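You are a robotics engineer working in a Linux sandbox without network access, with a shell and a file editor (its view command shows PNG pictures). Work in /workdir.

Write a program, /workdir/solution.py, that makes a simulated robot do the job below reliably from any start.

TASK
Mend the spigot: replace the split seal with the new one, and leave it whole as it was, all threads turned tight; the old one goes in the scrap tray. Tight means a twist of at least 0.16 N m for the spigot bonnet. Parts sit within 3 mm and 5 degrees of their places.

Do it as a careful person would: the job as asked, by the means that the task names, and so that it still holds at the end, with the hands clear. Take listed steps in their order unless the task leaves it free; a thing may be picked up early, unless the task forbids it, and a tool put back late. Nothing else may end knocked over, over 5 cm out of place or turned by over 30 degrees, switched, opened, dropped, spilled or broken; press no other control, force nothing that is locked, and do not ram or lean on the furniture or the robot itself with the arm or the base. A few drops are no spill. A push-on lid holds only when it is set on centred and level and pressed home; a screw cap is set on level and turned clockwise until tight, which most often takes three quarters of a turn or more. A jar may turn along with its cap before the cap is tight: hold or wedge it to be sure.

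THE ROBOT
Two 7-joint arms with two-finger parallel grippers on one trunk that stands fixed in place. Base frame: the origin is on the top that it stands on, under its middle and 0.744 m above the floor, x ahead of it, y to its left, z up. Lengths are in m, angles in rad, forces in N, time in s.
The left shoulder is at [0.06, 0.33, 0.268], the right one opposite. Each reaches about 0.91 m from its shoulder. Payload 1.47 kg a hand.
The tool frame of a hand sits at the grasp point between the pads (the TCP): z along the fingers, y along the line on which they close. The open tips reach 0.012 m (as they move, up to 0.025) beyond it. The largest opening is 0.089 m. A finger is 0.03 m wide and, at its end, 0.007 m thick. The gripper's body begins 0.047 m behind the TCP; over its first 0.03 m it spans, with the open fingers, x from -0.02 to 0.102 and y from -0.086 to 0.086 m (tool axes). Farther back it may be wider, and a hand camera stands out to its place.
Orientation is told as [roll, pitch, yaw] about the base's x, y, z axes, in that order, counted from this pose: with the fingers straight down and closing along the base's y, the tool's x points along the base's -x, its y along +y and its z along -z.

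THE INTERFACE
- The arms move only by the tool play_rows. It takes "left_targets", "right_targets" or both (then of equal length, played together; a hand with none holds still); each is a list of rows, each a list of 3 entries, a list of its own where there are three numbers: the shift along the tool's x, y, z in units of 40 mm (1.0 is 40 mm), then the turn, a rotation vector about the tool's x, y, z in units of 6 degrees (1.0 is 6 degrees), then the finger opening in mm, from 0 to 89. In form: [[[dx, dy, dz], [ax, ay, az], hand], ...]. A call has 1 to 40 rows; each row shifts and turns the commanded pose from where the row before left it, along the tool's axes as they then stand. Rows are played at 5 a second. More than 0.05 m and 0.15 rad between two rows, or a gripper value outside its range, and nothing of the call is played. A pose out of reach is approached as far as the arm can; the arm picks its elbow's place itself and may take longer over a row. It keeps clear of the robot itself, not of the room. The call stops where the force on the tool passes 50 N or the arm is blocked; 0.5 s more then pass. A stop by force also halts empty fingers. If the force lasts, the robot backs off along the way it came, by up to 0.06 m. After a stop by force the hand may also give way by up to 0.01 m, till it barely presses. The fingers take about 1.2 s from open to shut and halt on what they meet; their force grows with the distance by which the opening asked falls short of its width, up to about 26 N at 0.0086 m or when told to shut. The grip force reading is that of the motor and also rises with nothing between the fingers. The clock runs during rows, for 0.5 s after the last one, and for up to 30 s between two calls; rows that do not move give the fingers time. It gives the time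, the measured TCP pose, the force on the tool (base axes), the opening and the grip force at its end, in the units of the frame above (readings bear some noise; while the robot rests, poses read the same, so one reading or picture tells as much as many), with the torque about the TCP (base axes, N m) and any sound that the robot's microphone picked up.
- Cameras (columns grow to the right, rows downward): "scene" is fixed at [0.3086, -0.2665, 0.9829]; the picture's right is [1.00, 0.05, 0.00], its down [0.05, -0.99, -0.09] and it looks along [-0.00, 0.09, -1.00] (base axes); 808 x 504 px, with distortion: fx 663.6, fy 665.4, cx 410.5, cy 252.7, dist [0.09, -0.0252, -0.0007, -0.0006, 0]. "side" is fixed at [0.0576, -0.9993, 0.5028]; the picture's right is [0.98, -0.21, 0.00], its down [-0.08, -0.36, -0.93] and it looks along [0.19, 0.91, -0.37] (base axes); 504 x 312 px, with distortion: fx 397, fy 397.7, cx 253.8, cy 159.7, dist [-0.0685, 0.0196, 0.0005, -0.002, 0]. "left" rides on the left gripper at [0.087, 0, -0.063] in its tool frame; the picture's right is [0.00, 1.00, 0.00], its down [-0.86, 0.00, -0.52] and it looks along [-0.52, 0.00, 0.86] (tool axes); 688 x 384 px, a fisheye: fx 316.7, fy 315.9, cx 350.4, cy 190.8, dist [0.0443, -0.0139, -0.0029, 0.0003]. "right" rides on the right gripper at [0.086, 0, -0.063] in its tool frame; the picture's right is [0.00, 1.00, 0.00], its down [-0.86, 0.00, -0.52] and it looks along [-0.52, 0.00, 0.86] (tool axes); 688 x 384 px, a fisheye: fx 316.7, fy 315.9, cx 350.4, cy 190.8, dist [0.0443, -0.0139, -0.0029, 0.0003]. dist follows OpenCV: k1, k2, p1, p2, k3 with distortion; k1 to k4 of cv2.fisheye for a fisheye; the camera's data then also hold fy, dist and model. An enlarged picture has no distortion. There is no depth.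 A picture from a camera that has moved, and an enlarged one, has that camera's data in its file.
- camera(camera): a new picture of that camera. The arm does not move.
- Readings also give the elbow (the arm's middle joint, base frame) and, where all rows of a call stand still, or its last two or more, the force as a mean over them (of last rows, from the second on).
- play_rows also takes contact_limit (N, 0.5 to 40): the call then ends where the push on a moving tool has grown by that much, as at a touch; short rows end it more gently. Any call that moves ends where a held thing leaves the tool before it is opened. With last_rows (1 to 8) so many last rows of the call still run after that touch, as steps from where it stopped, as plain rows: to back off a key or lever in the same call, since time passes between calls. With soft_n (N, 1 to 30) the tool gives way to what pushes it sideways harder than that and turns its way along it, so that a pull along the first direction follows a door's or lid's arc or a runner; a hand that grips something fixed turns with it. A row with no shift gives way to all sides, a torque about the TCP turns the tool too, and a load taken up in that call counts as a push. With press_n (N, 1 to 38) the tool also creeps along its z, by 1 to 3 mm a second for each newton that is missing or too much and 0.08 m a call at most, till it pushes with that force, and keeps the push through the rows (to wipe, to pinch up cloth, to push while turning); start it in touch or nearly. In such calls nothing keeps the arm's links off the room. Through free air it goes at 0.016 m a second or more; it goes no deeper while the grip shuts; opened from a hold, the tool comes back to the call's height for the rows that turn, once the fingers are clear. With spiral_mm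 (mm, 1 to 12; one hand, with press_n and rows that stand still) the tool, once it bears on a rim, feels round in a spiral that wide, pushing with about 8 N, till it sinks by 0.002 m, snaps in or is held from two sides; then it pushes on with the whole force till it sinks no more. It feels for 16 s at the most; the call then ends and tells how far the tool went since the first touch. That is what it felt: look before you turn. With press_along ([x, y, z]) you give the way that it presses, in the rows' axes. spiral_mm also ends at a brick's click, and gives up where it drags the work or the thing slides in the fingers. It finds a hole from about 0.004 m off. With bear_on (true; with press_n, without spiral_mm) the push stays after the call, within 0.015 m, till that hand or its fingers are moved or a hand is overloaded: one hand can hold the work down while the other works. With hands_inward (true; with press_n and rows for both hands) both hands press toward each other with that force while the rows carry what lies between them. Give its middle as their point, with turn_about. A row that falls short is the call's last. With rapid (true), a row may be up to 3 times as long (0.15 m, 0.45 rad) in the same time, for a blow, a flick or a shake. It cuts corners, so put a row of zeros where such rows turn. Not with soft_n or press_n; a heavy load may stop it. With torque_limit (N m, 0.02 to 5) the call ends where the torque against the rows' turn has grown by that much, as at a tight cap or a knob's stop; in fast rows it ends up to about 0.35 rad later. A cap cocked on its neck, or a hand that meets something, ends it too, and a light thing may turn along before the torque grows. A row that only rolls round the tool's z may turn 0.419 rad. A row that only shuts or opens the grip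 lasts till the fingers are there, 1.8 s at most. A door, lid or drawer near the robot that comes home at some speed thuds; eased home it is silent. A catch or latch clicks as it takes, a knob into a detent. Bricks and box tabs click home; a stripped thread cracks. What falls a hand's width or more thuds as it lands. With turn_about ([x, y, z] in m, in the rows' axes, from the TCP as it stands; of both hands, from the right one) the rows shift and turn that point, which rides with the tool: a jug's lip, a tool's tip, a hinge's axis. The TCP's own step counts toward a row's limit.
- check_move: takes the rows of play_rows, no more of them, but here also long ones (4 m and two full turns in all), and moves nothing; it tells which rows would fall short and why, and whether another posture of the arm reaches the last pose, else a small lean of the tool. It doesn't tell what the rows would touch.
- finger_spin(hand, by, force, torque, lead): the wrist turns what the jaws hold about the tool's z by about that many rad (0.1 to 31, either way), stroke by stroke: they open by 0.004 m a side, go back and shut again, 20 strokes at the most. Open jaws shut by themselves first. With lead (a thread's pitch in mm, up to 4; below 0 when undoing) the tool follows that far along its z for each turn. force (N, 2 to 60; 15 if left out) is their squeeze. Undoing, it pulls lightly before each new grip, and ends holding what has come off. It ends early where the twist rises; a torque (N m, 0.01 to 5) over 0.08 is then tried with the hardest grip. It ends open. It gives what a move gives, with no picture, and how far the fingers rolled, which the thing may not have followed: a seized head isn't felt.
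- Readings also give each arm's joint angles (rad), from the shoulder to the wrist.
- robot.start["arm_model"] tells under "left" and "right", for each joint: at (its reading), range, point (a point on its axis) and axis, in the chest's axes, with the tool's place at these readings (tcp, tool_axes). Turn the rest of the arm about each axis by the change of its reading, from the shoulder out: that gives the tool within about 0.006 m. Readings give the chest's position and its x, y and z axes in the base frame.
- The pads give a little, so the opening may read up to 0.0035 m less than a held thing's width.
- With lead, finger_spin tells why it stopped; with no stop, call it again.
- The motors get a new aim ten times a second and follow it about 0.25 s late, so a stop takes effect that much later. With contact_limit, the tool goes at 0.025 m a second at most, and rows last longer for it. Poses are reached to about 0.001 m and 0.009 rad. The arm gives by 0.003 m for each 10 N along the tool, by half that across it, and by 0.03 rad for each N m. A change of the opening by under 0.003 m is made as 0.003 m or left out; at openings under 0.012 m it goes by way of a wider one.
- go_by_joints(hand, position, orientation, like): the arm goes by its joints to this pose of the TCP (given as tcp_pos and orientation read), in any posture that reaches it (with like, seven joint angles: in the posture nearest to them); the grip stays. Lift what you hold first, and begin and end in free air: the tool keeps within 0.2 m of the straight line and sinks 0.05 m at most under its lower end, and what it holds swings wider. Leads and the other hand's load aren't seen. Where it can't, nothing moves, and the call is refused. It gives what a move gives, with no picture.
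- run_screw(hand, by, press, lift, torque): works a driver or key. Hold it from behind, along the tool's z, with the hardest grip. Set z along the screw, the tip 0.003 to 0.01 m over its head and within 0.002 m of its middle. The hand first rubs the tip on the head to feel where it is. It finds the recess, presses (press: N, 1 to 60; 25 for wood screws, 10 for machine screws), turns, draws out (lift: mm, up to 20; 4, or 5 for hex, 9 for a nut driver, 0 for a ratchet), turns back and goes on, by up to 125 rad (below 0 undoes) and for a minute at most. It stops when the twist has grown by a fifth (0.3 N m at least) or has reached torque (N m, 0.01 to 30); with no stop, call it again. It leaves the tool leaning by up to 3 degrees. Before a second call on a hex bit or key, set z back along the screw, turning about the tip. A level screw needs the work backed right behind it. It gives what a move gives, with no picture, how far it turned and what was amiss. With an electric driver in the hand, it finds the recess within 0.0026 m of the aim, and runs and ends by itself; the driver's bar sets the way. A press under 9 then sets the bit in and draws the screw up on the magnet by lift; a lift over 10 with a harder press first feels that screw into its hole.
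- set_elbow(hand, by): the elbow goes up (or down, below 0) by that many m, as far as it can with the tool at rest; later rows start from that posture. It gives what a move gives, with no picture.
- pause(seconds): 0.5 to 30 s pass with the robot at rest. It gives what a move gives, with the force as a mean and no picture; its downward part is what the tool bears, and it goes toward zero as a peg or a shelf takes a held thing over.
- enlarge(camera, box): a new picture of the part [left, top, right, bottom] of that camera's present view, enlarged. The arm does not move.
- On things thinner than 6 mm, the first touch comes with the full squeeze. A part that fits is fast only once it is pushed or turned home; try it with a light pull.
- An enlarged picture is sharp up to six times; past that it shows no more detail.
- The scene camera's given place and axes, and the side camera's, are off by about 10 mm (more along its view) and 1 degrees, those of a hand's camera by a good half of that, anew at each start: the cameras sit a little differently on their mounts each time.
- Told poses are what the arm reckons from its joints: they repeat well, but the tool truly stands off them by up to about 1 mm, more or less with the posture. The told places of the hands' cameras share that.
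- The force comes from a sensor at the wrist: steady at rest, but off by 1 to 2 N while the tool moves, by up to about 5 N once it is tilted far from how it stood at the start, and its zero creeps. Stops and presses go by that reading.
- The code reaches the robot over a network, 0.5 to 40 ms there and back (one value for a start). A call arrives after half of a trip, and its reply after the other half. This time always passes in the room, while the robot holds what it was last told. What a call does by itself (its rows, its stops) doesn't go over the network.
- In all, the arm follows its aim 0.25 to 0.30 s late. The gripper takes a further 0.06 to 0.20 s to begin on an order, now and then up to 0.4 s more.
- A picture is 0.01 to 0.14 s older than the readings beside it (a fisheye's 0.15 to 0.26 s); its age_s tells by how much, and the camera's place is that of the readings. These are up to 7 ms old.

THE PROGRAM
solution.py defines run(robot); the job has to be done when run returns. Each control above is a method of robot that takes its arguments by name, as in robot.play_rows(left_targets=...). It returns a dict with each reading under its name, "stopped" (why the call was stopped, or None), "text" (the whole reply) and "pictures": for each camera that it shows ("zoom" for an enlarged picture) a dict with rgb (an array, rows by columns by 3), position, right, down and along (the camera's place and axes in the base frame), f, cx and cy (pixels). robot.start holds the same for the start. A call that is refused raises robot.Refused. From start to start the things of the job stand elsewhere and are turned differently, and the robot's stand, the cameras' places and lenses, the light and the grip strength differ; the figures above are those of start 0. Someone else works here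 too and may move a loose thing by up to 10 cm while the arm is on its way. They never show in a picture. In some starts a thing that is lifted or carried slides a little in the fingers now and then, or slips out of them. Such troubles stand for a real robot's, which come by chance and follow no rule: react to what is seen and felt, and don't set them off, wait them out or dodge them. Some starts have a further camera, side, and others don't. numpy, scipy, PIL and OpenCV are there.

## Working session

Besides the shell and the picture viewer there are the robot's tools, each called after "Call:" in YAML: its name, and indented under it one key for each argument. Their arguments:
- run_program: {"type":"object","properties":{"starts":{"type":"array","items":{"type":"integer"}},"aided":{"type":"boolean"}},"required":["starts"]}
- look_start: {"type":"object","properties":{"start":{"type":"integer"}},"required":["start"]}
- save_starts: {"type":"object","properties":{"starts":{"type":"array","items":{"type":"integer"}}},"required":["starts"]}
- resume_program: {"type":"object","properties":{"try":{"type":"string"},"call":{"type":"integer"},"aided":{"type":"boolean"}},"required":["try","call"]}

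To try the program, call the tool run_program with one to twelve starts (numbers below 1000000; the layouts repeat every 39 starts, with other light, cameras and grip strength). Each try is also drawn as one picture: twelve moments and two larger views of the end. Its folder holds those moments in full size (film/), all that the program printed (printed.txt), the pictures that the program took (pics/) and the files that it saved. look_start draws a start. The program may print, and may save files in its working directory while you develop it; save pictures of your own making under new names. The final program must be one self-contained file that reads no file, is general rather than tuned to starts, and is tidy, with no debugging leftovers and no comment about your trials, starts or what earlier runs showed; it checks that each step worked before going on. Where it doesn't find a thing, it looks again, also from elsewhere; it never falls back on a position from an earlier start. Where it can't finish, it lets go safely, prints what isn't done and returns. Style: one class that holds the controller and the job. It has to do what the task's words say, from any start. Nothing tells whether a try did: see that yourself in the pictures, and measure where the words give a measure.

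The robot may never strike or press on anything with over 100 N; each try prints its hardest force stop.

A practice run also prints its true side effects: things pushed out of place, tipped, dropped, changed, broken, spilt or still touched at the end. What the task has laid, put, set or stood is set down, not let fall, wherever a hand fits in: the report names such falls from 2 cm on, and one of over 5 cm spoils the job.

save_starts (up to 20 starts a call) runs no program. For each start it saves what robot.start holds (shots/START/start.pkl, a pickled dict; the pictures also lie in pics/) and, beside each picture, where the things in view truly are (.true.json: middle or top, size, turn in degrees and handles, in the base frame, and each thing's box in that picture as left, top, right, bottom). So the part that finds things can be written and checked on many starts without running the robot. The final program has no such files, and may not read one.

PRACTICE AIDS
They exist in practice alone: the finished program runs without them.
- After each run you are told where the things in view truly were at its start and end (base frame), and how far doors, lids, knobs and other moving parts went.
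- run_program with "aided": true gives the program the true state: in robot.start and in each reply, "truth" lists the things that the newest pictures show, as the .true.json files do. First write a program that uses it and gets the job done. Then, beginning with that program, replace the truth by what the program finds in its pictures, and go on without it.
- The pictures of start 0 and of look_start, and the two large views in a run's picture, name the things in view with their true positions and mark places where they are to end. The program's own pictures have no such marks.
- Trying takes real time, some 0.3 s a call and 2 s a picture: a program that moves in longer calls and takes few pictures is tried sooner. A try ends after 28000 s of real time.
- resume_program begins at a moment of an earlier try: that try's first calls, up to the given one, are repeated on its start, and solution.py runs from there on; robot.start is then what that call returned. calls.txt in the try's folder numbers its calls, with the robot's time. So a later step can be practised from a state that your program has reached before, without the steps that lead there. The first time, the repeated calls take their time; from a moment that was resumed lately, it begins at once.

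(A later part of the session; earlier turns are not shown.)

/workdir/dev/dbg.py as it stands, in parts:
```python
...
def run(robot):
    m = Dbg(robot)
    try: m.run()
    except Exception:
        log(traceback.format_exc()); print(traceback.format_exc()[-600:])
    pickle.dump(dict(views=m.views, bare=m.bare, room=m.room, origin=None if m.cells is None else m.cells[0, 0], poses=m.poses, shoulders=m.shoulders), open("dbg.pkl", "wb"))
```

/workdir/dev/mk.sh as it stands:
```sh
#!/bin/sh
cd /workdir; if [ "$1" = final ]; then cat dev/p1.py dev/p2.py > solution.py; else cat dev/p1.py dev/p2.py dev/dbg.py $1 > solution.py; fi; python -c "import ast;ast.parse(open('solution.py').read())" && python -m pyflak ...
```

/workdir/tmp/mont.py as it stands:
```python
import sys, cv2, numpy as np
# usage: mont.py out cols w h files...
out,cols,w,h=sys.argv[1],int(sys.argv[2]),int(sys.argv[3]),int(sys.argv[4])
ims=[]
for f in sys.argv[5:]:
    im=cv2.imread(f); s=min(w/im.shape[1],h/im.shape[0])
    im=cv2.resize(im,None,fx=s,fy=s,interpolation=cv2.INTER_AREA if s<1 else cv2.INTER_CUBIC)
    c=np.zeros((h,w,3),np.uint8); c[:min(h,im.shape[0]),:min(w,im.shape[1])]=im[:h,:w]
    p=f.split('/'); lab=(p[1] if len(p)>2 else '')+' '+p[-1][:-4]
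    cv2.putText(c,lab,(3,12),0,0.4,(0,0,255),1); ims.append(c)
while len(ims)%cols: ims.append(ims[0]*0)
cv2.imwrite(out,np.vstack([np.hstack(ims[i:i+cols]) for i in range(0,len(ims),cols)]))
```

Call:
run_program:
  starts: [0,33,8,3]
  aided: true

```text
start 0: the program ran to its end; ended at 10 s after 6 calls; force stops 0; side effects: none; picture: runs/018_start0/film.png
truly, at the start (base frame, m): new seal middle [0.325, -0.323, 0.018], turned 71.0 degrees; spigot bonnet middle [0.26, -0.196, 0.1], turned -81.0 degrees; scrap tray top [0.201, -0.321, 0.0], turned -156.0 degrees; leaflet middle [0.498, -0.128, 0.129], turned -63.0 degrees; portion ring middle [0.38, 0.118, 0.003], turned -81.0 degrees
truly, at the end (base frame, m): new seal middle [0.325, -0.323, 0.018], turned 71.0 degrees; spigot bonnet middle [0.26, -0.196, 0.1], turned -81.0 degrees; scrap tray top [0.201, -0.321, 0.0], turned -156.0 degrees; leaflet middle [0.498, -0.128, 0.129], turned -63.0 degrees; scrap tray middle [0.201, -0.321, 0.007], turned 24.0 degrees; portion ring middle [0.38, 0.118, 0.003], turned -81.0 degrees
pigot()
    ~~~~~~~~~~~~~~~~~~~~~~^^
  File "solution.py", line 754, in measure_spigot
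    self.calibrate_on_fingers()
    ~~~~~~~~~~~~~~~~~~~~~~~~~^^
  File "solution.py", line 745, in calibrate_on_fingers
    x, share = fit_edges([view], lambda x, _: [(model, moved(pose, x), 1)], [0.005] * 3)
               ~~~~~~~~~^^^^^^^^^^^^^^^^^^^^^^^^^^^^^^^^^^^^^^^^^^^^^^^^^^^^^^^^^^^^^^^^
  File "solution.py", line 1236, in fit_edges
    x, share = _fit(views, arrange, spread, *a)
               ~~~~^^^^^^^^^^^^^^^^^^^^^^^^^^^^
TypeError: fit_edges() missing 1 required positional argument: 'reaches'

start 33: the program ran to its end; ended at 11 s after 8 calls; force stops 0; side effects: none; picture: runs/018_start33/film.png
truly, at the start (base frame, m): new seal middle [0.545, -0.573, 0.015], turned 87.0 degrees; spigot bonnet middle [0.482, -0.434, 0.097], turned -48.0 degrees; scrap tray top [0.376, -0.281, -0.003], turned 104.0 degrees; pump plunger middle [0.41, 0.006, 0.045], turned -48.0 degrees; collar nut middle [0.339, -0.065, 0.005], turned -48.0 degrees; syrup server middle [0.26, 0.038, 0.043], turned -48.0 degrees; portion ring middle [0.415, -0.104, 0.0], turned -48.0 degrees; pump head middle [0.278, -0.146, 0.008], turned 42.0 degrees; leaflet middle [0.475, 0.231, 0.126], turned -48.0 degrees; valve ball middle [0.18, -0.06, 0.006], turned -48.0 degrees; valve ball middle [0.153, -0.03, 0.006], turned -48.0 degrees; ball rest middle [0.167, -0.045, -0.003], turned -48.0 degrees; pump cylinder middle [0.232, 0.189, 0.044], turned -48.0 degrees; scrap tray middle [0.376, -0.281, 0.004], turned -76.0 degrees; leaflet middle [0.704, -0.231, 0.126], turned -49.0 degrees
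truly, at the end (base frame, m): new seal middle [0.545, -0.573, 0.015], turned 87.0 degrees; spigot bonnet middle [0.482, -0.434, 0.097], turned -48.0 degrees; scrap tray top [0.376, -0.281, -0.003], turned 104.0 degrees; scrap tray middle [0.376, -0.281, 0.004], turned -76.0 degrees; leaflet middle [0.475, 0.231, 0.126], turned -48.0 degrees; leaflet middle [0.704, -0.231, 0.126], turned -49.0 degrees; pump cylinder middle [0.232, 0.189, 0.044], turned -48.0 degrees; pump spring middle [0.175, 0.238, 0.015], turned -48.0 degrees; portion ring middle [0.415, -0.104, 0.0], turned -48.0 degrees
pigot()
    ~~~~~~~~~~~~~~~~~~~~~~^^
  File "solution.py", line 754, in measure_spigot
    self.calibrate_on_fingers()
    ~~~~~~~~~~~~~~~~~~~~~~~~~^^
  File "solution.py", line 745, in calibrate_on_fingers
    x, share = fit_edges([view], lambda x, _: [(model, moved(pose, x), 1)], [0.005] * 3)
               ~~~~~~~~~^^^^^^^^^^^^^^^^^^^^^^^^^^^^^^^^^^^^^^^^^^^^^^^^^^^^^^^^^^^^^^^^
  File "solution.py", line 1236, in fit_edges
    x, share = _fit(views, arrange, spread, *a)
               ~~~~^^^^^^^^^^^^^^^^^^^^^^^^^^^^
TypeError: fit_edges() missing 1 required positional argument: 'reaches'

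start 8: the program ran to its end; ended at 16 s after 8 calls; force stops 0; side effects: none; picture: runs/018_start8/film.png
truly, at the start (base frame, m): new seal middle [0.085, -0.216, 0.019], turned 42.0 degrees; spigot bonnet middle [0.162, -0.242, 0.101], turned -99.0 degrees; scrap tray top [0.117, -0.069, 0.002], turned 64.0 degrees; leaflet middle [0.416, -0.266, 0.13], turned -94.0 degrees; portion ring middle [0.374, 0.018, 0.005], turned -99.0 degrees; pump plunger middle [0.457, 0.091, 0.05], turned -99.0 degrees; collar nut middle [0.357, 0.102, 0.009], turned -99.0 degrees; pump head middle [0.255, 0.098, 0.013], turned -9.0 degrees
truly, at the end (base frame, m): new seal middle [0.085, -0.216, 0.019], turned 42.0 degrees; spigot bonnet middle [0.162, -0.242, 0.101], turned -99.0 degrees; scrap tray top [0.117, -0.069, 0.002], turned 64.0 degrees; leaflet middle [0.416, -0.266, 0.13], turned -94.0 degrees; scrap tray middle [0.117, -0.069, 0.009], turned -116.0 degrees; portion ring middle [0.374, 0.018, 0.005], turned -99.0 degrees; pump head middle [0.255, 0.098, 0.013], turned -9.0 degrees
pigot()
    ~~~~~~~~~~~~~~~~~~~~~~^^
  File "solution.py", line 754, in measure_spigot
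    self.calibrate_on_fingers()
    ~~~~~~~~~~~~~~~~~~~~~~~~~^^
  File "solution.py", line 745, in calibrate_on_fingers
    x, share = fit_edges([view], lambda x, _: [(model, moved(pose, x), 1)], [0.005] * 3)
               ~~~~~~~~~^^^^^^^^^^^^^^^^^^^^^^^^^^^^^^^^^^^^^^^^^^^^^^^^^^^^^^^^^^^^^^^^
  File "solution.py", line 1236, in fit_edges
    x, share = _fit(views, arrange, spread, *a)
               ~~~~^^^^^^^^^^^^^^^^^^^^^^^^^^^^
TypeError: fit_edges() missing 1 required positional argument: 'reaches'

start 3: the program ran to its end; ended at 17 s after 9 calls; force stops 0; side effects: none; picture: runs/018_start3/film.png
truly, at the start (base frame, m): new seal middle [0.18, -0.458, 0.015], turned -168.0 degrees; spigot bonnet middle [0.216, -0.295, 0.096], turned -92.0 degrees; scrap tray top [0.181, -0.127, -0.003], turned 124.0 degrees; portion ring middle [0.395, -0.011, 0.0], turned -92.0 degrees; pump head middle [0.267, 0.054, 0.008], turned -2.0 degrees; collar nut middle [0.368, 0.07, 0.005], turned -92.0 degrees; leaflet middle [0.46, -0.267, 0.126], turned -93.0 degrees; pump plunger middle [0.468, 0.072, 0.045], turned -92.0 degrees; scrap tray middle [0.181, -0.127, 0.004], turned -56.0 degrees; syrup server middle [0.382, 0.2, 0.043], turned -92.0 degrees
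truly, at the end (base frame, m): new seal middle [0.18, -0.458, 0.015], turned -168.0 degrees; spigot bonnet middle [0.216, -0.295, 0.096], turned -92.0 degrees; scrap tray top [0.181, -0.127, -0.003], turned 124.0 degrees; leaflet middle [0.46, -0.267, 0.126], turned -93.0 degrees; scrap tray middle [0.181, -0.127, 0.004], turned -56.0 degrees; pump cylinder middle [0.466, 0.327, 0.044], turned -92.0 degrees; syrup server middle [0.382, 0.2, 0.043], turned -92.0 degrees; pump spring middle [0.458, 0.403, 0.015], turned -92.0 degrees; server lid middle [0.327, 0.367, 0.008], turned -92.0 degrees; valve ball middle [0.257, 0.224, 0.006], turned -92.0 degrees; valve ball middle [0.256, 0.184, 0.006], turned -92.0 degrees; ball rest middle [0.257, 0.204, -0.003], turned -92.0 degrees; portion ring middle [0.395, -0.011, 0.0], turned -92.0 degrees; leaflet middle [0.67, 0.191, 0.126], turned -92.0 degrees; pump plunger middle [0.468, 0.072, 0.045], turned -92.0 degrees
pigot()
    ~~~~~~~~~~~~~~~~~~~~~~^^
  File "solution.py", line 754, in measure_spigot
    self.calibrate_on_fingers()
    ~~~~~~~~~~~~~~~~~~~~~~~~~^^
  File "solution.py", line 745, in calibrate_on_fingers
    x, share = fit_edges([view], lambda x, _: [(model, moved(pose, x), 1)], [0.005] * 3)
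               ~~~~~~~~~^^^^^^^^^^^^^^^^^^^^^^^^^^^^^^^^^^^^^^^^^^^^^^^^^^^^^^^^^^^^^^^^
  File "solution.py", line 1236, in fit_edges
    x, share = _fit(views, arrange, spread, *a)
               ~~~~^^^^^^^^^^^^^^^^^^^^^^^^^^^^
TypeError: fit_edges() missing 1 required positional argument: 'reaches'
```

```bash
cd /workdir && sed -i 's/\[0.005\] \* 3)$/[0.005] * 3, (0.003, 0.002, 0.001, 0.0006))/' dev/p2.py && grep -n "0.005\] \* 3" dev/p2.py && sed -i 's/print(traceback.format_exc()\[-600:\])/print(traceback.format_exc()[-200:])/' dev/dbg.py && dev/mk.sh
```

```text
401:        x, share = fit_edges([view], lambda x, _: [(model, moved(pose, x), 1)], [0.005] * 3, (0.003, 0.002, 0.001, 0.0006))
1314 solution.py
```

Call:
run_program:
  starts: [0]
  aided: true

```text
start 0: the program ran to its end; ended at 590 s after 378 calls; force stops 0; side effects: none; picture: runs/019_start0/film.png
truly, at the start (base frame, m): new seal middle [0.325, -0.323, 0.018], turned 71.0 degrees; spigot bonnet middle [0.26, -0.196, 0.1], turned -81.0 degrees; scrap tray top [0.201, -0.321, 0.0], turned -156.0 degrees; leaflet middle [0.498, -0.128, 0.129], turned -63.0 degrees; portion ring middle [0.38, 0.118, 0.003], turned -81.0 degrees
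truly, at the end (base frame, m): new seal middle [0.261, -0.049, 0.018], turned 90.0 degrees; spigot bonnet middle [0.171, -0.108, 0.027], turned -67.0 degrees; split seal middle [0.202, -0.322, 0.022], turned -82.0 degrees; scrap tray top [0.201, -0.321, 0.0], turned -156.0 degrees; leaflet middle [0.499, -0.127, 0.129], turned -63.0 degrees; portion ring middle [0.38, 0.118, 0.003], turned -81.0 degrees; pump head middle [0.242, 0.157, 0.011], turned 9.0 degrees; collar nut middle [0.337, 0.192, 0.008], turned -81.0 degrees; scrap tray middle [0.201, -0.321, 0.007], turned 24.0 degrees; pump plunger middle [0.435, 0.214, 0.048], turned -81.0 degrees; valve ball middle [0.206, 0.282, 0.009], turned -81.0 degrees
Trouble: the new seal is no longer where it was
Trouble: the new seal does not go home
Trouble: the new seal does not go home
Trouble: the new seal does not go home
Trouble: the new seal does not go home
Trouble: the new seal does not go home
Not done: seat the new seal; screw the bonnet on tight
```

```bash
cd /workdir; grep -v " t=" runs/019_start0/log.txt | cut -c1-200
```

```text
survey
choose_arm new seal tray spigot spigot spigot
   -> choose_arm 1.0
      fit [-0.4  0.7  0.8] 0.53
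      fit [-0.3 -0.3  0.4  0.6 -0.6  3.1  0.3 -0.9 -3.8 31.9 -8.9] 0.74
   SPIGOT [ 259.6 -195.9   -3.8] ERR [-0.4  0.1  0.2] yaw 90 truetilt 0 mount [-2.9  8.   7.1] left False
locate new seal
   #22 sight new seal r=0.3 [0.53, 0.43, 0.39, 0.36] [ 296.  -250.    -3.8] tilt 0 ERR [-29.   73.   -0.3] yaw -71 truetilt 0 0.4s
   -> shows_on_spigot 0.0
   #25 sight new seal r=0.3 [0.82, 0.35, 0.34, 0.18] [ 324.7 -323.1   -3.8] tilt 0 ERR [-0.3 -0.1 -0.3] yaw -71 truetilt 0 0.1s
choose_arm new seal tray spigot spigot spigot
   -> choose_arm 0.0
take_off_bonnet
locate bonnet
   #28 sight bonnet r=0.3 [0.5, 0.43, 0.42, 0.36] [ 238.4 -210.9    0.2] tilt 0 ERR [-21.6 -14.9 -68.8] yaw 17 truetilt 0 1.0s
   -> shows_on_spigot 1.0
unscrew
swivel_range
   -> swivel_range [-2.4108  2.3892]
      axis [ 259.6 -195.8]
      axis [ 259.6 -195.8]
      axis [ 259.7 -195.6]
      axis [ 259.6 -195.5]
      axis [ 259.6 -195.5]
      axis [ 259.7 -195.5]
      axis [ 259.7 -195.5]
   #59 hold bonnet seen-shift [-0.4 -0.1 -0. ] turn [-0.   0.  -0.2] fit 0.8 TRUE-shift [ 0.5  0.2 -0. ] ERR [-0.6 -0.7 -0. ] yaw 89 truetilt 0
put_on_table
set_down
scrap_split_seal
locate tray
   #72 sight tray r=0.3 [0.92, 0.65, 0.43, 0.09] [ 201.8 -321.    -3.8] tilt 0 ERR [ 0.8 -0.   0.2] yaw -0 truetilt 0 0.1s
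locate split seal
   #75 sight split seal r=0.3 [0.06, 0.02, 0.02, 0.02] [ 249.4 -217.4    9.7] tilt 86 ERR [-28.4 -33.4 -64.9] yaw -65 truetilt 0 0.3s
   -> shows_on_spigot 1.0
choose_arm split seal tray
   -> choose_arm 0.0
pull_seal split seal
press_stem 0
   -> press_stem 0.0006
      axis [ 259.7 -195.8]
locate tray
   #91 sight tray r=0.3 [0.78, 0.67, 0.52, 0.07] [ 200.6 -320.9   -3.8] tilt 0 ERR [-0.4  0.1  0.2] yaw -0 truetilt 0 0.1s
   #94 hold split seal seen-shift [0.8 0.2 0. ] turn [ 0. -0. -0.] fit 0.39 TRUE-shift [-0.3 -0.1  1.4] ERR [ 1.1 -0.2  1.4] yaw 89 truetilt 1
set_down
locate tray
   #102 sight tray r=0.3 [0.76, 0.74, 0.47, 0.41] [ 201.4 -320.8   -3.8] tilt 0 ERR [0.4 0.2 0.2] yaw -0 truetilt 0 0.1s
locate split seal
   #105 sight split seal r=0.3 [0.61, 0.3, 0.25, 0.23] [ 201.9 -321.7    0.2] tilt 0 ERR [-0.1  0.3 -0.3] yaw 82 truetilt 0 0.4s
   -> shows_on_spigot 0.0
seat_new_seal
locate new seal
   #108 sight new seal r=0.3 [0.46, 0.36, 0.35, 0.31] [ 335.6 -186.7    9.7] tilt 86 ERR [ 16.3 115.7  -6.9] yaw -146 truetilt 0 0.4s
   -> shows_on_spigot 0.0
   #111 sight new seal r=0.3 [0.81, 0.38, 0.33, 0.27] [ 325.  -324.2   -3.8] tilt 0 ERR [-0.  -1.2 -0.3] yaw -71 truetilt 0 0.1s
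choose_arm new seal spigot spigot
   -> choose_arm 0.0
pick_up new seal
   #115 sight new seal r=0.04 [0.01, 0.0, 0.0, 0.0] [ 269.6 -331.6    5.7] tilt 86 ERR [-120.4  -99.6    0.1] yaw 148 truetilt 86 0.2s
   -> shows_on_spigot 0.0
!! pick_up the new seal is no longer where it was
!! seat_new_seal the new seal is no longer where it was
seat_new_seal
locate new seal
   #120 sight new seal r=0.3 [0.85, 0.84, 0.52, 0.32] [ 379.8 -269.5    5.7] tilt 86 ERR [-0.5 -1.8  0.1] yaw -86 truetilt 86 0.4s
choose_arm new seal spigot spigot
   -> choose_arm 0.0
pick_up new seal
   #123 sight new seal r=0.04 [0.77, 0.77, 0.28, 0.26] [ 380.5 -268.4    5.7] tilt 86 ERR [ 0.2 -0.7  0.1] yaw -86 truetilt 86 0.3s
   #126 hold new seal seen-shift [ 0.5 -0.2  0. ] turn [ 0.  0. -0.] fit 0.47 TRUE-shift [0.3 0.2 0.2] ERR [ 0.1 -0.4  0.3] yaw -88 truetilt 86
put_on_table
set_down
locate new seal
   #139 sight new seal r=0.3 [0.82, 0.44, 0.28, 0.17] [260.8 -34.6  -3.8] tilt 0 ERR [-0.2 -0.6 -0.3] yaw -123 truetilt 0 0.1s
choose_arm new seal spigot spigot
   -> choose_arm 0.0
pick_up new seal
   #143 sight new seal r=0.04 [0.92, 0.01, 0.01, 0.0] [260.6 -34.   -3.8] tilt 0 ERR [-0.4 -0.  -0.3] yaw -123 truetilt 0 0.1s
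   #146 hold new seal seen-shift [-0.1 -0.1  0. ] turn [ 0. -0. -0.] fit 0.01 TRUE-shift [-0.3 -0.6 -0.3] ERR [-0.4  0.1 -0.3] yaw -123 truetilt 0
   #151 hold new seal seen-shift [-0.3 -0.3 -0. ] turn [-0.  0. -0.] fit 0.18 TRUE-shift [ 0.2  0.4 -0.3] ERR [ 0.7 -0.4 -0.3] yaw -123 truetilt 0
enter 4
   -> enter foot 80.5
press_stem 36
   -> press_stem 0.009
pull_seal new seal
press_stem 0
   -> press_stem 0.0091
      axis [ 259.8 -196.3]
!! seat_new_seal the new seal does not go home
put_on_table
set_down
seat_new_seal
locate new seal
   #187 sight new seal r=0.3 [0.75, 0.34, 0.32, 0.18] [261.  -34.9  -3.8] tilt 0 ERR [ 0.  -0.9 -0.3] yaw -97 truetilt 0 0.1s
choose_arm new seal spigot spigot
   -> choose_arm 0.0
pick_up new seal
   #191 sight new seal r=0.04 [0.88] [261.  -34.1  -3.8] tilt 0 ERR [ 0.  -0.1 -0.3] yaw -97 truetilt 0 0.0s
   #194 hold new seal seen-shift [-0.   0.4  0. ] turn [ 0. -0.  0.] fit 0.08 TRUE-shift [-0.   0.7 -0.3] ERR [ 0.1 -0.2 -0.3] yaw -97 truetilt 1
   #199 hold new seal seen-shift [-1.  -0.1 -0. ] turn [-0.  0.  0.] fit 0.0 TRUE-shift [-0.5  0.1 -0.7] ERR [ 0.6 -0.1 -0.7] yaw -97 truetilt 0
enter 4
   -> enter foot 80.4
press_stem 36
   -> press_stem 0.0085
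pull_seal new seal
press_stem 0
   -> press_stem 0.0087
      axis [ 259.8 -196.7]
!! seat_new_seal the new seal does not go home
put_on_table
set_down
seat_new_seal
locate new seal
   #235 sight new seal r=0.3 [0.74, 0.63, 0.31, 0.3] [261.7 -35.5  -3.8] tilt 0 ERR [-0.3 -1.5 -0.3] yaw -94 truetilt 0 0.4s
   -> shows_on_spigot 0.0
choose_arm new seal spigot spigot
   -> choose_arm 0.0
pick_up new seal
   #239 sight new seal r=0.04 [0.91, 0.02] [262.  -34.7  -3.8] tilt 0 ERR [ 0.  -0.7 -0.3] yaw -94 truetilt 0 0.0s
   #242 hold new seal seen-shift [-0.1  0.7  0. ] turn [ 0. -0.  0.] fit 0.11 TRUE-shift [ 0.1  0.7 -0.3] ERR [ 0.2  0.1 -0.3] yaw -94 truetilt 1
   #247 hold new seal seen-shift [ 0.3 -0.1  0. ] turn [-0. -0.  0.] fit 0.0 TRUE-shift [0.6 0.1 0.4] ERR [ 0.3 -0.2  0.4] yaw -95 truetilt 0
enter 4
   -> enter foot 79.9
press_stem 36
   -> press_stem 0.0083
pull_seal new seal
press_stem 0
   -> press_stem 0.0084
      axis [ 259.9 -197.5]
!! seat_new_seal the new seal does not go home
put_on_table
set_down
seat_new_seal
locate new seal
   #283 sight new seal r=0.3 [0.7, 0.33, 0.27, 0.2] [261.2 -35.2  -3.8] tilt 0 ERR [ 0.2 -1.2 -0.3] yaw -92 truetilt 0 0.4s
   -> shows_on_spigot 0.0
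choose_arm new seal spigot spigot
   -> choose_arm 0.0
pick_up new seal
   #287 sight new seal r=0.04 [0.88, 0.02] [261.2 -34.6  -3.8] tilt 0 ERR [ 0.2 -0.6 -0.3] yaw -92 truetilt 0 0.0s
   #290 hold new seal seen-shift [-0.  -0.3  0. ] turn [-0. -0. -0.] fit 0.13 TRUE-shift [ 0.3  0.8 -0.3] ERR [ 0.6 -1.  -0.3] yaw -92 truetilt 1
   #295 hold new seal seen-shift [0.6 0.1 0. ] turn [-0. -0.  0.] fit 0.0 TRUE-shift [0.1 0.3 0.3] ERR [-0.4 -0.3  0.3] yaw -93 truetilt 1
enter 4
   -> enter foot 80.9
press_stem 36
   -> press_stem 0.0087
pull_seal new seal
press_stem 0
   -> press_stem 0.0087
      axis [ 260. -198.]
!! seat_new_seal the new seal does not go home
put_on_table
set_down
seat_new_seal
locate new seal
   #331 sight new seal r=0.3 [0.7, 0.5, 0.39, 0.31] [260.4 -35.   -3.8] tilt 0 ERR [-0.6 -1.  -0.3] yaw -91 truetilt 0 0.4s
   -> shows_on_spigot 0.0
choose_arm new seal spigot spigot
   -> choose_arm 0.0
pick_up new seal
   #335 sight new seal r=0.04 [0.9, 0.02] [260.8 -34.3  -3.8] tilt 0 ERR [-0.2 -0.3 -0.3] yaw -91 truetilt 0 0.0s
   #338 hold new seal seen-shift [-0.2 -0.3  0. ] turn [-0. -0. -0.] fit 0.14 TRUE-shift [-0.   0.2 -0.3] ERR [ 0.3 -0.5 -0.3] yaw -91 truetilt 1
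   #343 hold new seal seen-shift [ 0.1  0.1 -0. ] turn [-0.  0.  0.] fit 0.0 TRUE-shift [-0.1  0.6 -0.3] ERR [-0.1 -0.5 -0.3] yaw -92 truetilt 1
enter 4
   -> enter foot 81.4
press_stem 36
   -> press_stem 0.0096
pull_seal new seal
press_stem 0
   -> press_stem 0.0096
      axis [ 260.1 -198.7]
!! seat_new_seal the new seal does not go home
put_on_table
set_down
```

```bash
cd /workdir && grep -E "#(7[6-9]|8[0-9]|11[0-4]|15[0-9]|16[0-9]|17[0-5]) t=" runs/019_start0/log.txt | cut -c1-190; ls runs/019_start0/pics | grep png | tr '\n' ' '
```

```text
   #76 t=114.8 n=3  xy=[ 259.9 -195.6] h=200.0 sw=2.10 ln=0.00 F=[-0.3, 0.0, 0.2] Tz=0.01 gap=0.0 gf=20.8 
   #78 t=116.1 n=4  xy=[ 260.  -195.8] h=160.1 sw=2.10 ln=0.00 F=[0.0, 0.0, 0.6] Tz=0.01 gap=0.0 gf=20.9 
   #79 t=120.6 n=23 {'contact_limit': 3} xy=[ 260.1 -196.1] h=125.8 sw=2.10 ln=0.00 F=[-0.3, 0.3, 0.9] Tz=0.01 gap=0.0 gf=20.5 STOP20 
   #80 t=122.0 n=4  xy=[ 259.8 -195.2] h=165.1 sw=2.10 ln=0.00 F=[-0.1, -0.3, -0.1] Tz=-0.01 gap=0.0 gf=21.9 
   #81 t=123.5 n=3  xy=[ 259.8 -195.2] h=165.1 sw=2.10 ln=0.00 F=[-0.1, -0.2, -0.3] Tz=0.0 gap=28.1 gf=0.0 
   #83 t=125.9 n=9  xy=[ 260.1 -195.7] h=141.1 sw=1.34 ln=0.00 F=[-0.4, -0.2, 0.5] Tz=0.01 gap=28.1 gf=0.0 
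   #84 t=128.1 n=8 {'contact_limit': 6} xy=[ 260.  -195.9] h=111.7 sw=1.34 ln=0.00 F=[-0.1, -0.2, 0.3] Tz=0.0 gap=28.1 gf=0.0 
   #85 t=129.8 n=3  xy=[ 260.  -195.9] h=111.6 sw=1.33 ln=0.00 F=[-0.1, -0.2, 0.4] Tz=0.0 gap=11.6 gf=25.9 
   #86 t=135.0 n=23  xy=[ 260.4 -195.7] h=153.6 sw=1.33 ln=0.00 F=[-0.2, 0.2, 0.0] Tz=0.0 gap=11.6 gf=25.7 
   #88 t=136.4 n=4  xy=[ 260.3 -196. ] h=175.2 sw=1.33 ln=0.00 F=[0.0, 0.1, 0.2] Tz=0.0 gap=11.6 gf=25.9 
   #110 t=161.3 n=29  xy=[ 288.6 -287.5] h=296.0 sw=-1.72 ln=0.17 F=[-0.5, 0.3, -0.3] Tz=0.01 gap=28.4 gf=0.1 
   #112 t=162.8 n=3  xy=[ 288.7 -287.4] h=296.0 sw=-1.72 ln=0.17 F=[-0.7, 0.3, -0.2] Tz=0.02 gap=32.5 gf=0.1 
   #114 t=165.0 n=8  xy=[ 321.4 -322.8] h=94.4 sw=-2.34 ln=0.14 F=[-0.4, -0.1, -0.1] Tz=0.01 gap=32.5 gf=0.1 
   #150 t=212.2 n=7  xy=[ 260.1 -196.6] h=171.6 sw=-1.41 ln=0.01 F=[-0.1, -0.3, 0.0] Tz=0.0 gap=11.6 gf=25.8 
   #152 t=214.5 n=8 {'contact_limit': 6} xy=[ 260.2 -196.8] h=143.7 sw=-1.41 ln=0.01 F=[0.2, -0.1, -0.1] Tz=0.01 gap=11.6 gf=25.7 
   #153 t=217.5 n=40 {'contact_limit': 4} xy=[ 260.1 -196.6] h=134.1 sw=-1.41 ln=0.01 F=[-0.4, 0.0, 0.8] Tz=0.0 gap=11.6 gf=26.0 STOP12 
   #154 t=220.8 n=14 {'contact_limit': 30} xy=[ 259.9 -197.6] h=121.3 sw=-1.41 ln=0.01 F=[-2.7, 6.9, 15.5] Tz=0.02 gap=11.6 gf=25.2 
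   #155 t=222.8 n=3  xy=[ 259.9 -197.4] h=121.3 sw=-1.41 ln=0.01 F=[0.1, -0.1, 0.3] Tz=0.01 gap=28.4 gf=0.0 
   #156 t=224.4 n=5  xy=[ 259.7 -197. ] h=161.6 sw=-1.41 ln=0.00 F=[-0.2, 0.1, 0.4] Tz=-0.01 gap=28.4 gf=0.1 
   #157 t=226.2 n=3  xy=[ 259.7 -197. ] h=161.5 sw=-1.41 ln=0.00 F=[-0.1, 0.2, 0.3] Tz=-0.01 gap=0.0 gf=19.3 
   #159 t=228.9 n=11  xy=[ 259.7 -196.6] h=159.8 sw=-0.35 ln=0.00 F=[0.3, -0.2, 0.5] Tz=0.01 gap=0.0 gf=19.1 
   #160 t=232.5 n=23 {'contact_limit': 3} xy=[ 259.8 -196.7] h=135.8 sw=-0.35 ln=0.00 F=[-0.3, -0.1, 1.2] Tz=0.01 gap=0.0 gf=20.3 STOP15 
   #161 t=237.5 n=26 {'contact_limit': 36} xy=[ 260.3 -200.3] h=134.2 sw=-0.35 ln=0.01 F=[-0.3, 0.8, 2.4] Tz=0.0 gap=0.0 gf=19.8 STOP22 
   #162 t=238.8 n=4  xy=[ 260.2 -199.7] h=164.5 sw=-0.35 ln=0.01 F=[0.0, -0.4, -0.1] Tz=0.0 gap=0.0 gf=19.5 
   #164 t=240.0 n=3  xy=[ 260.3 -199.8] h=159.7 sw=-0.35 ln=0.01 F=[0.0, -0.2, 0.7] Tz=0.0 gap=0.0 gf=19.5 
   #165 t=243.7 n=23 {'contact_limit': 3} xy=[ 260.3 -199.2] h=134.3 sw=-0.35 ln=0.01 F=[-0.3, -0.2, 1.6] Tz=0.01 gap=0.0 gf=20.0 STOP16 
   #166 t=245.1 n=4  xy=[ 260.1 -198.2] h=165.3 sw=-0.35 ln=0.00 F=[-0.3, -0.1, 0.5] Tz=0.01 gap=0.0 gf=19.5 
   #167 t=246.9 n=3  xy=[ 260.2 -198.2] h=165.2 sw=-0.35 ln=0.00 F=[-0.1, 0.0, 0.5] Tz=0.01 gap=28.1 gf=0.1 
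   #169 t=250.2 n=14  xy=[ 260.4 -198.9] h=149.2 sw=-1.80 ln=0.01 F=[-0.2, -0.3, 0.6] Tz=0.0 gap=28.1 gf=0.1 
   #170 t=252.4 n=8 {'contact_limit': 6} xy=[ 260.2 -197.5] h=120.1 sw=-1.80 ln=0.01 F=[-0.1, -0.1, 0.4] Tz=0.0 gap=28.1 gf=0.0 
   #171 t=254.2 n=3  xy=[ 260.5 -196.6] h=120.1 sw=-1.80 ln=0.00 F=[-1.2, 2.0, 1.3] Tz=0.02 gap=12.1 gf=25.6 
   #172 t=259.3 n=23  xy=[ 259.9 -196.9] h=162.0 sw=-1.80 ln=0.00 F=[-0.1, 0.3, 0.5] Tz=0.0 gap=11.6 gf=26.0 
   #174 t=260.5 n=3  xy=[ 259.8 -196.9] h=174.2 sw=-1.80 ln=0.00 F=[0.0, 0.1, 0.2] Tz=0.0 gap=11.6 gf=26.1 
000_left.png 000_right.png 000_scene.png 000_side.png 006_left.png 007_zoom.png 008_left.png 012_left.png 013_zoom.png 017_left.png 018_zoom.png 021_left.png 022_zoom.png 026_left.png 030_left.png 033_left.png 073_zoom.png 077_left.png 089_left.png 092_left.png 112_left.png 115_zoom.png 124_left.png 127_left.png 130_left.png 134_left.png 139_zoom.png 144_left.png 147_zoom.png 151_zoom.png 156_left.png 166_left.png 170_zoom.png 173_zoom.png 179_zoom.png 208_left.png 219_left.png 223_zoom.png 227_zoom.png 232_zoom.png 261_left.png 272_left.png 276_zoom.png 279_zoom.png 284_zoom.png 313_left.png 323_left.png 327_zoom.png 331_zoom.png 336_zoom.png 364_left.png 374_left.png 379_zoom.png 382_zoom.png 387_zoom.png 415_left.png 
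```

```bash
cd /workdir && python tmp/mont.py tmp/m1.png 3 570 318 runs/019_start0/pics/{026,127,144}_left.png && python tmp/mont.py tmp/m2.png 5 342 342 runs/019_start0/pics/{115,147,151,173,179}_zoom.png && python -c "
from PIL import Image; import numpy as np
Image.fromarray(np.vstack([np.array(Image.open(f'tmp/m{i}.png').convert('RGB')) for i in (1,2)])).save('tmp/m.png')"
```

```text
(no output)
```

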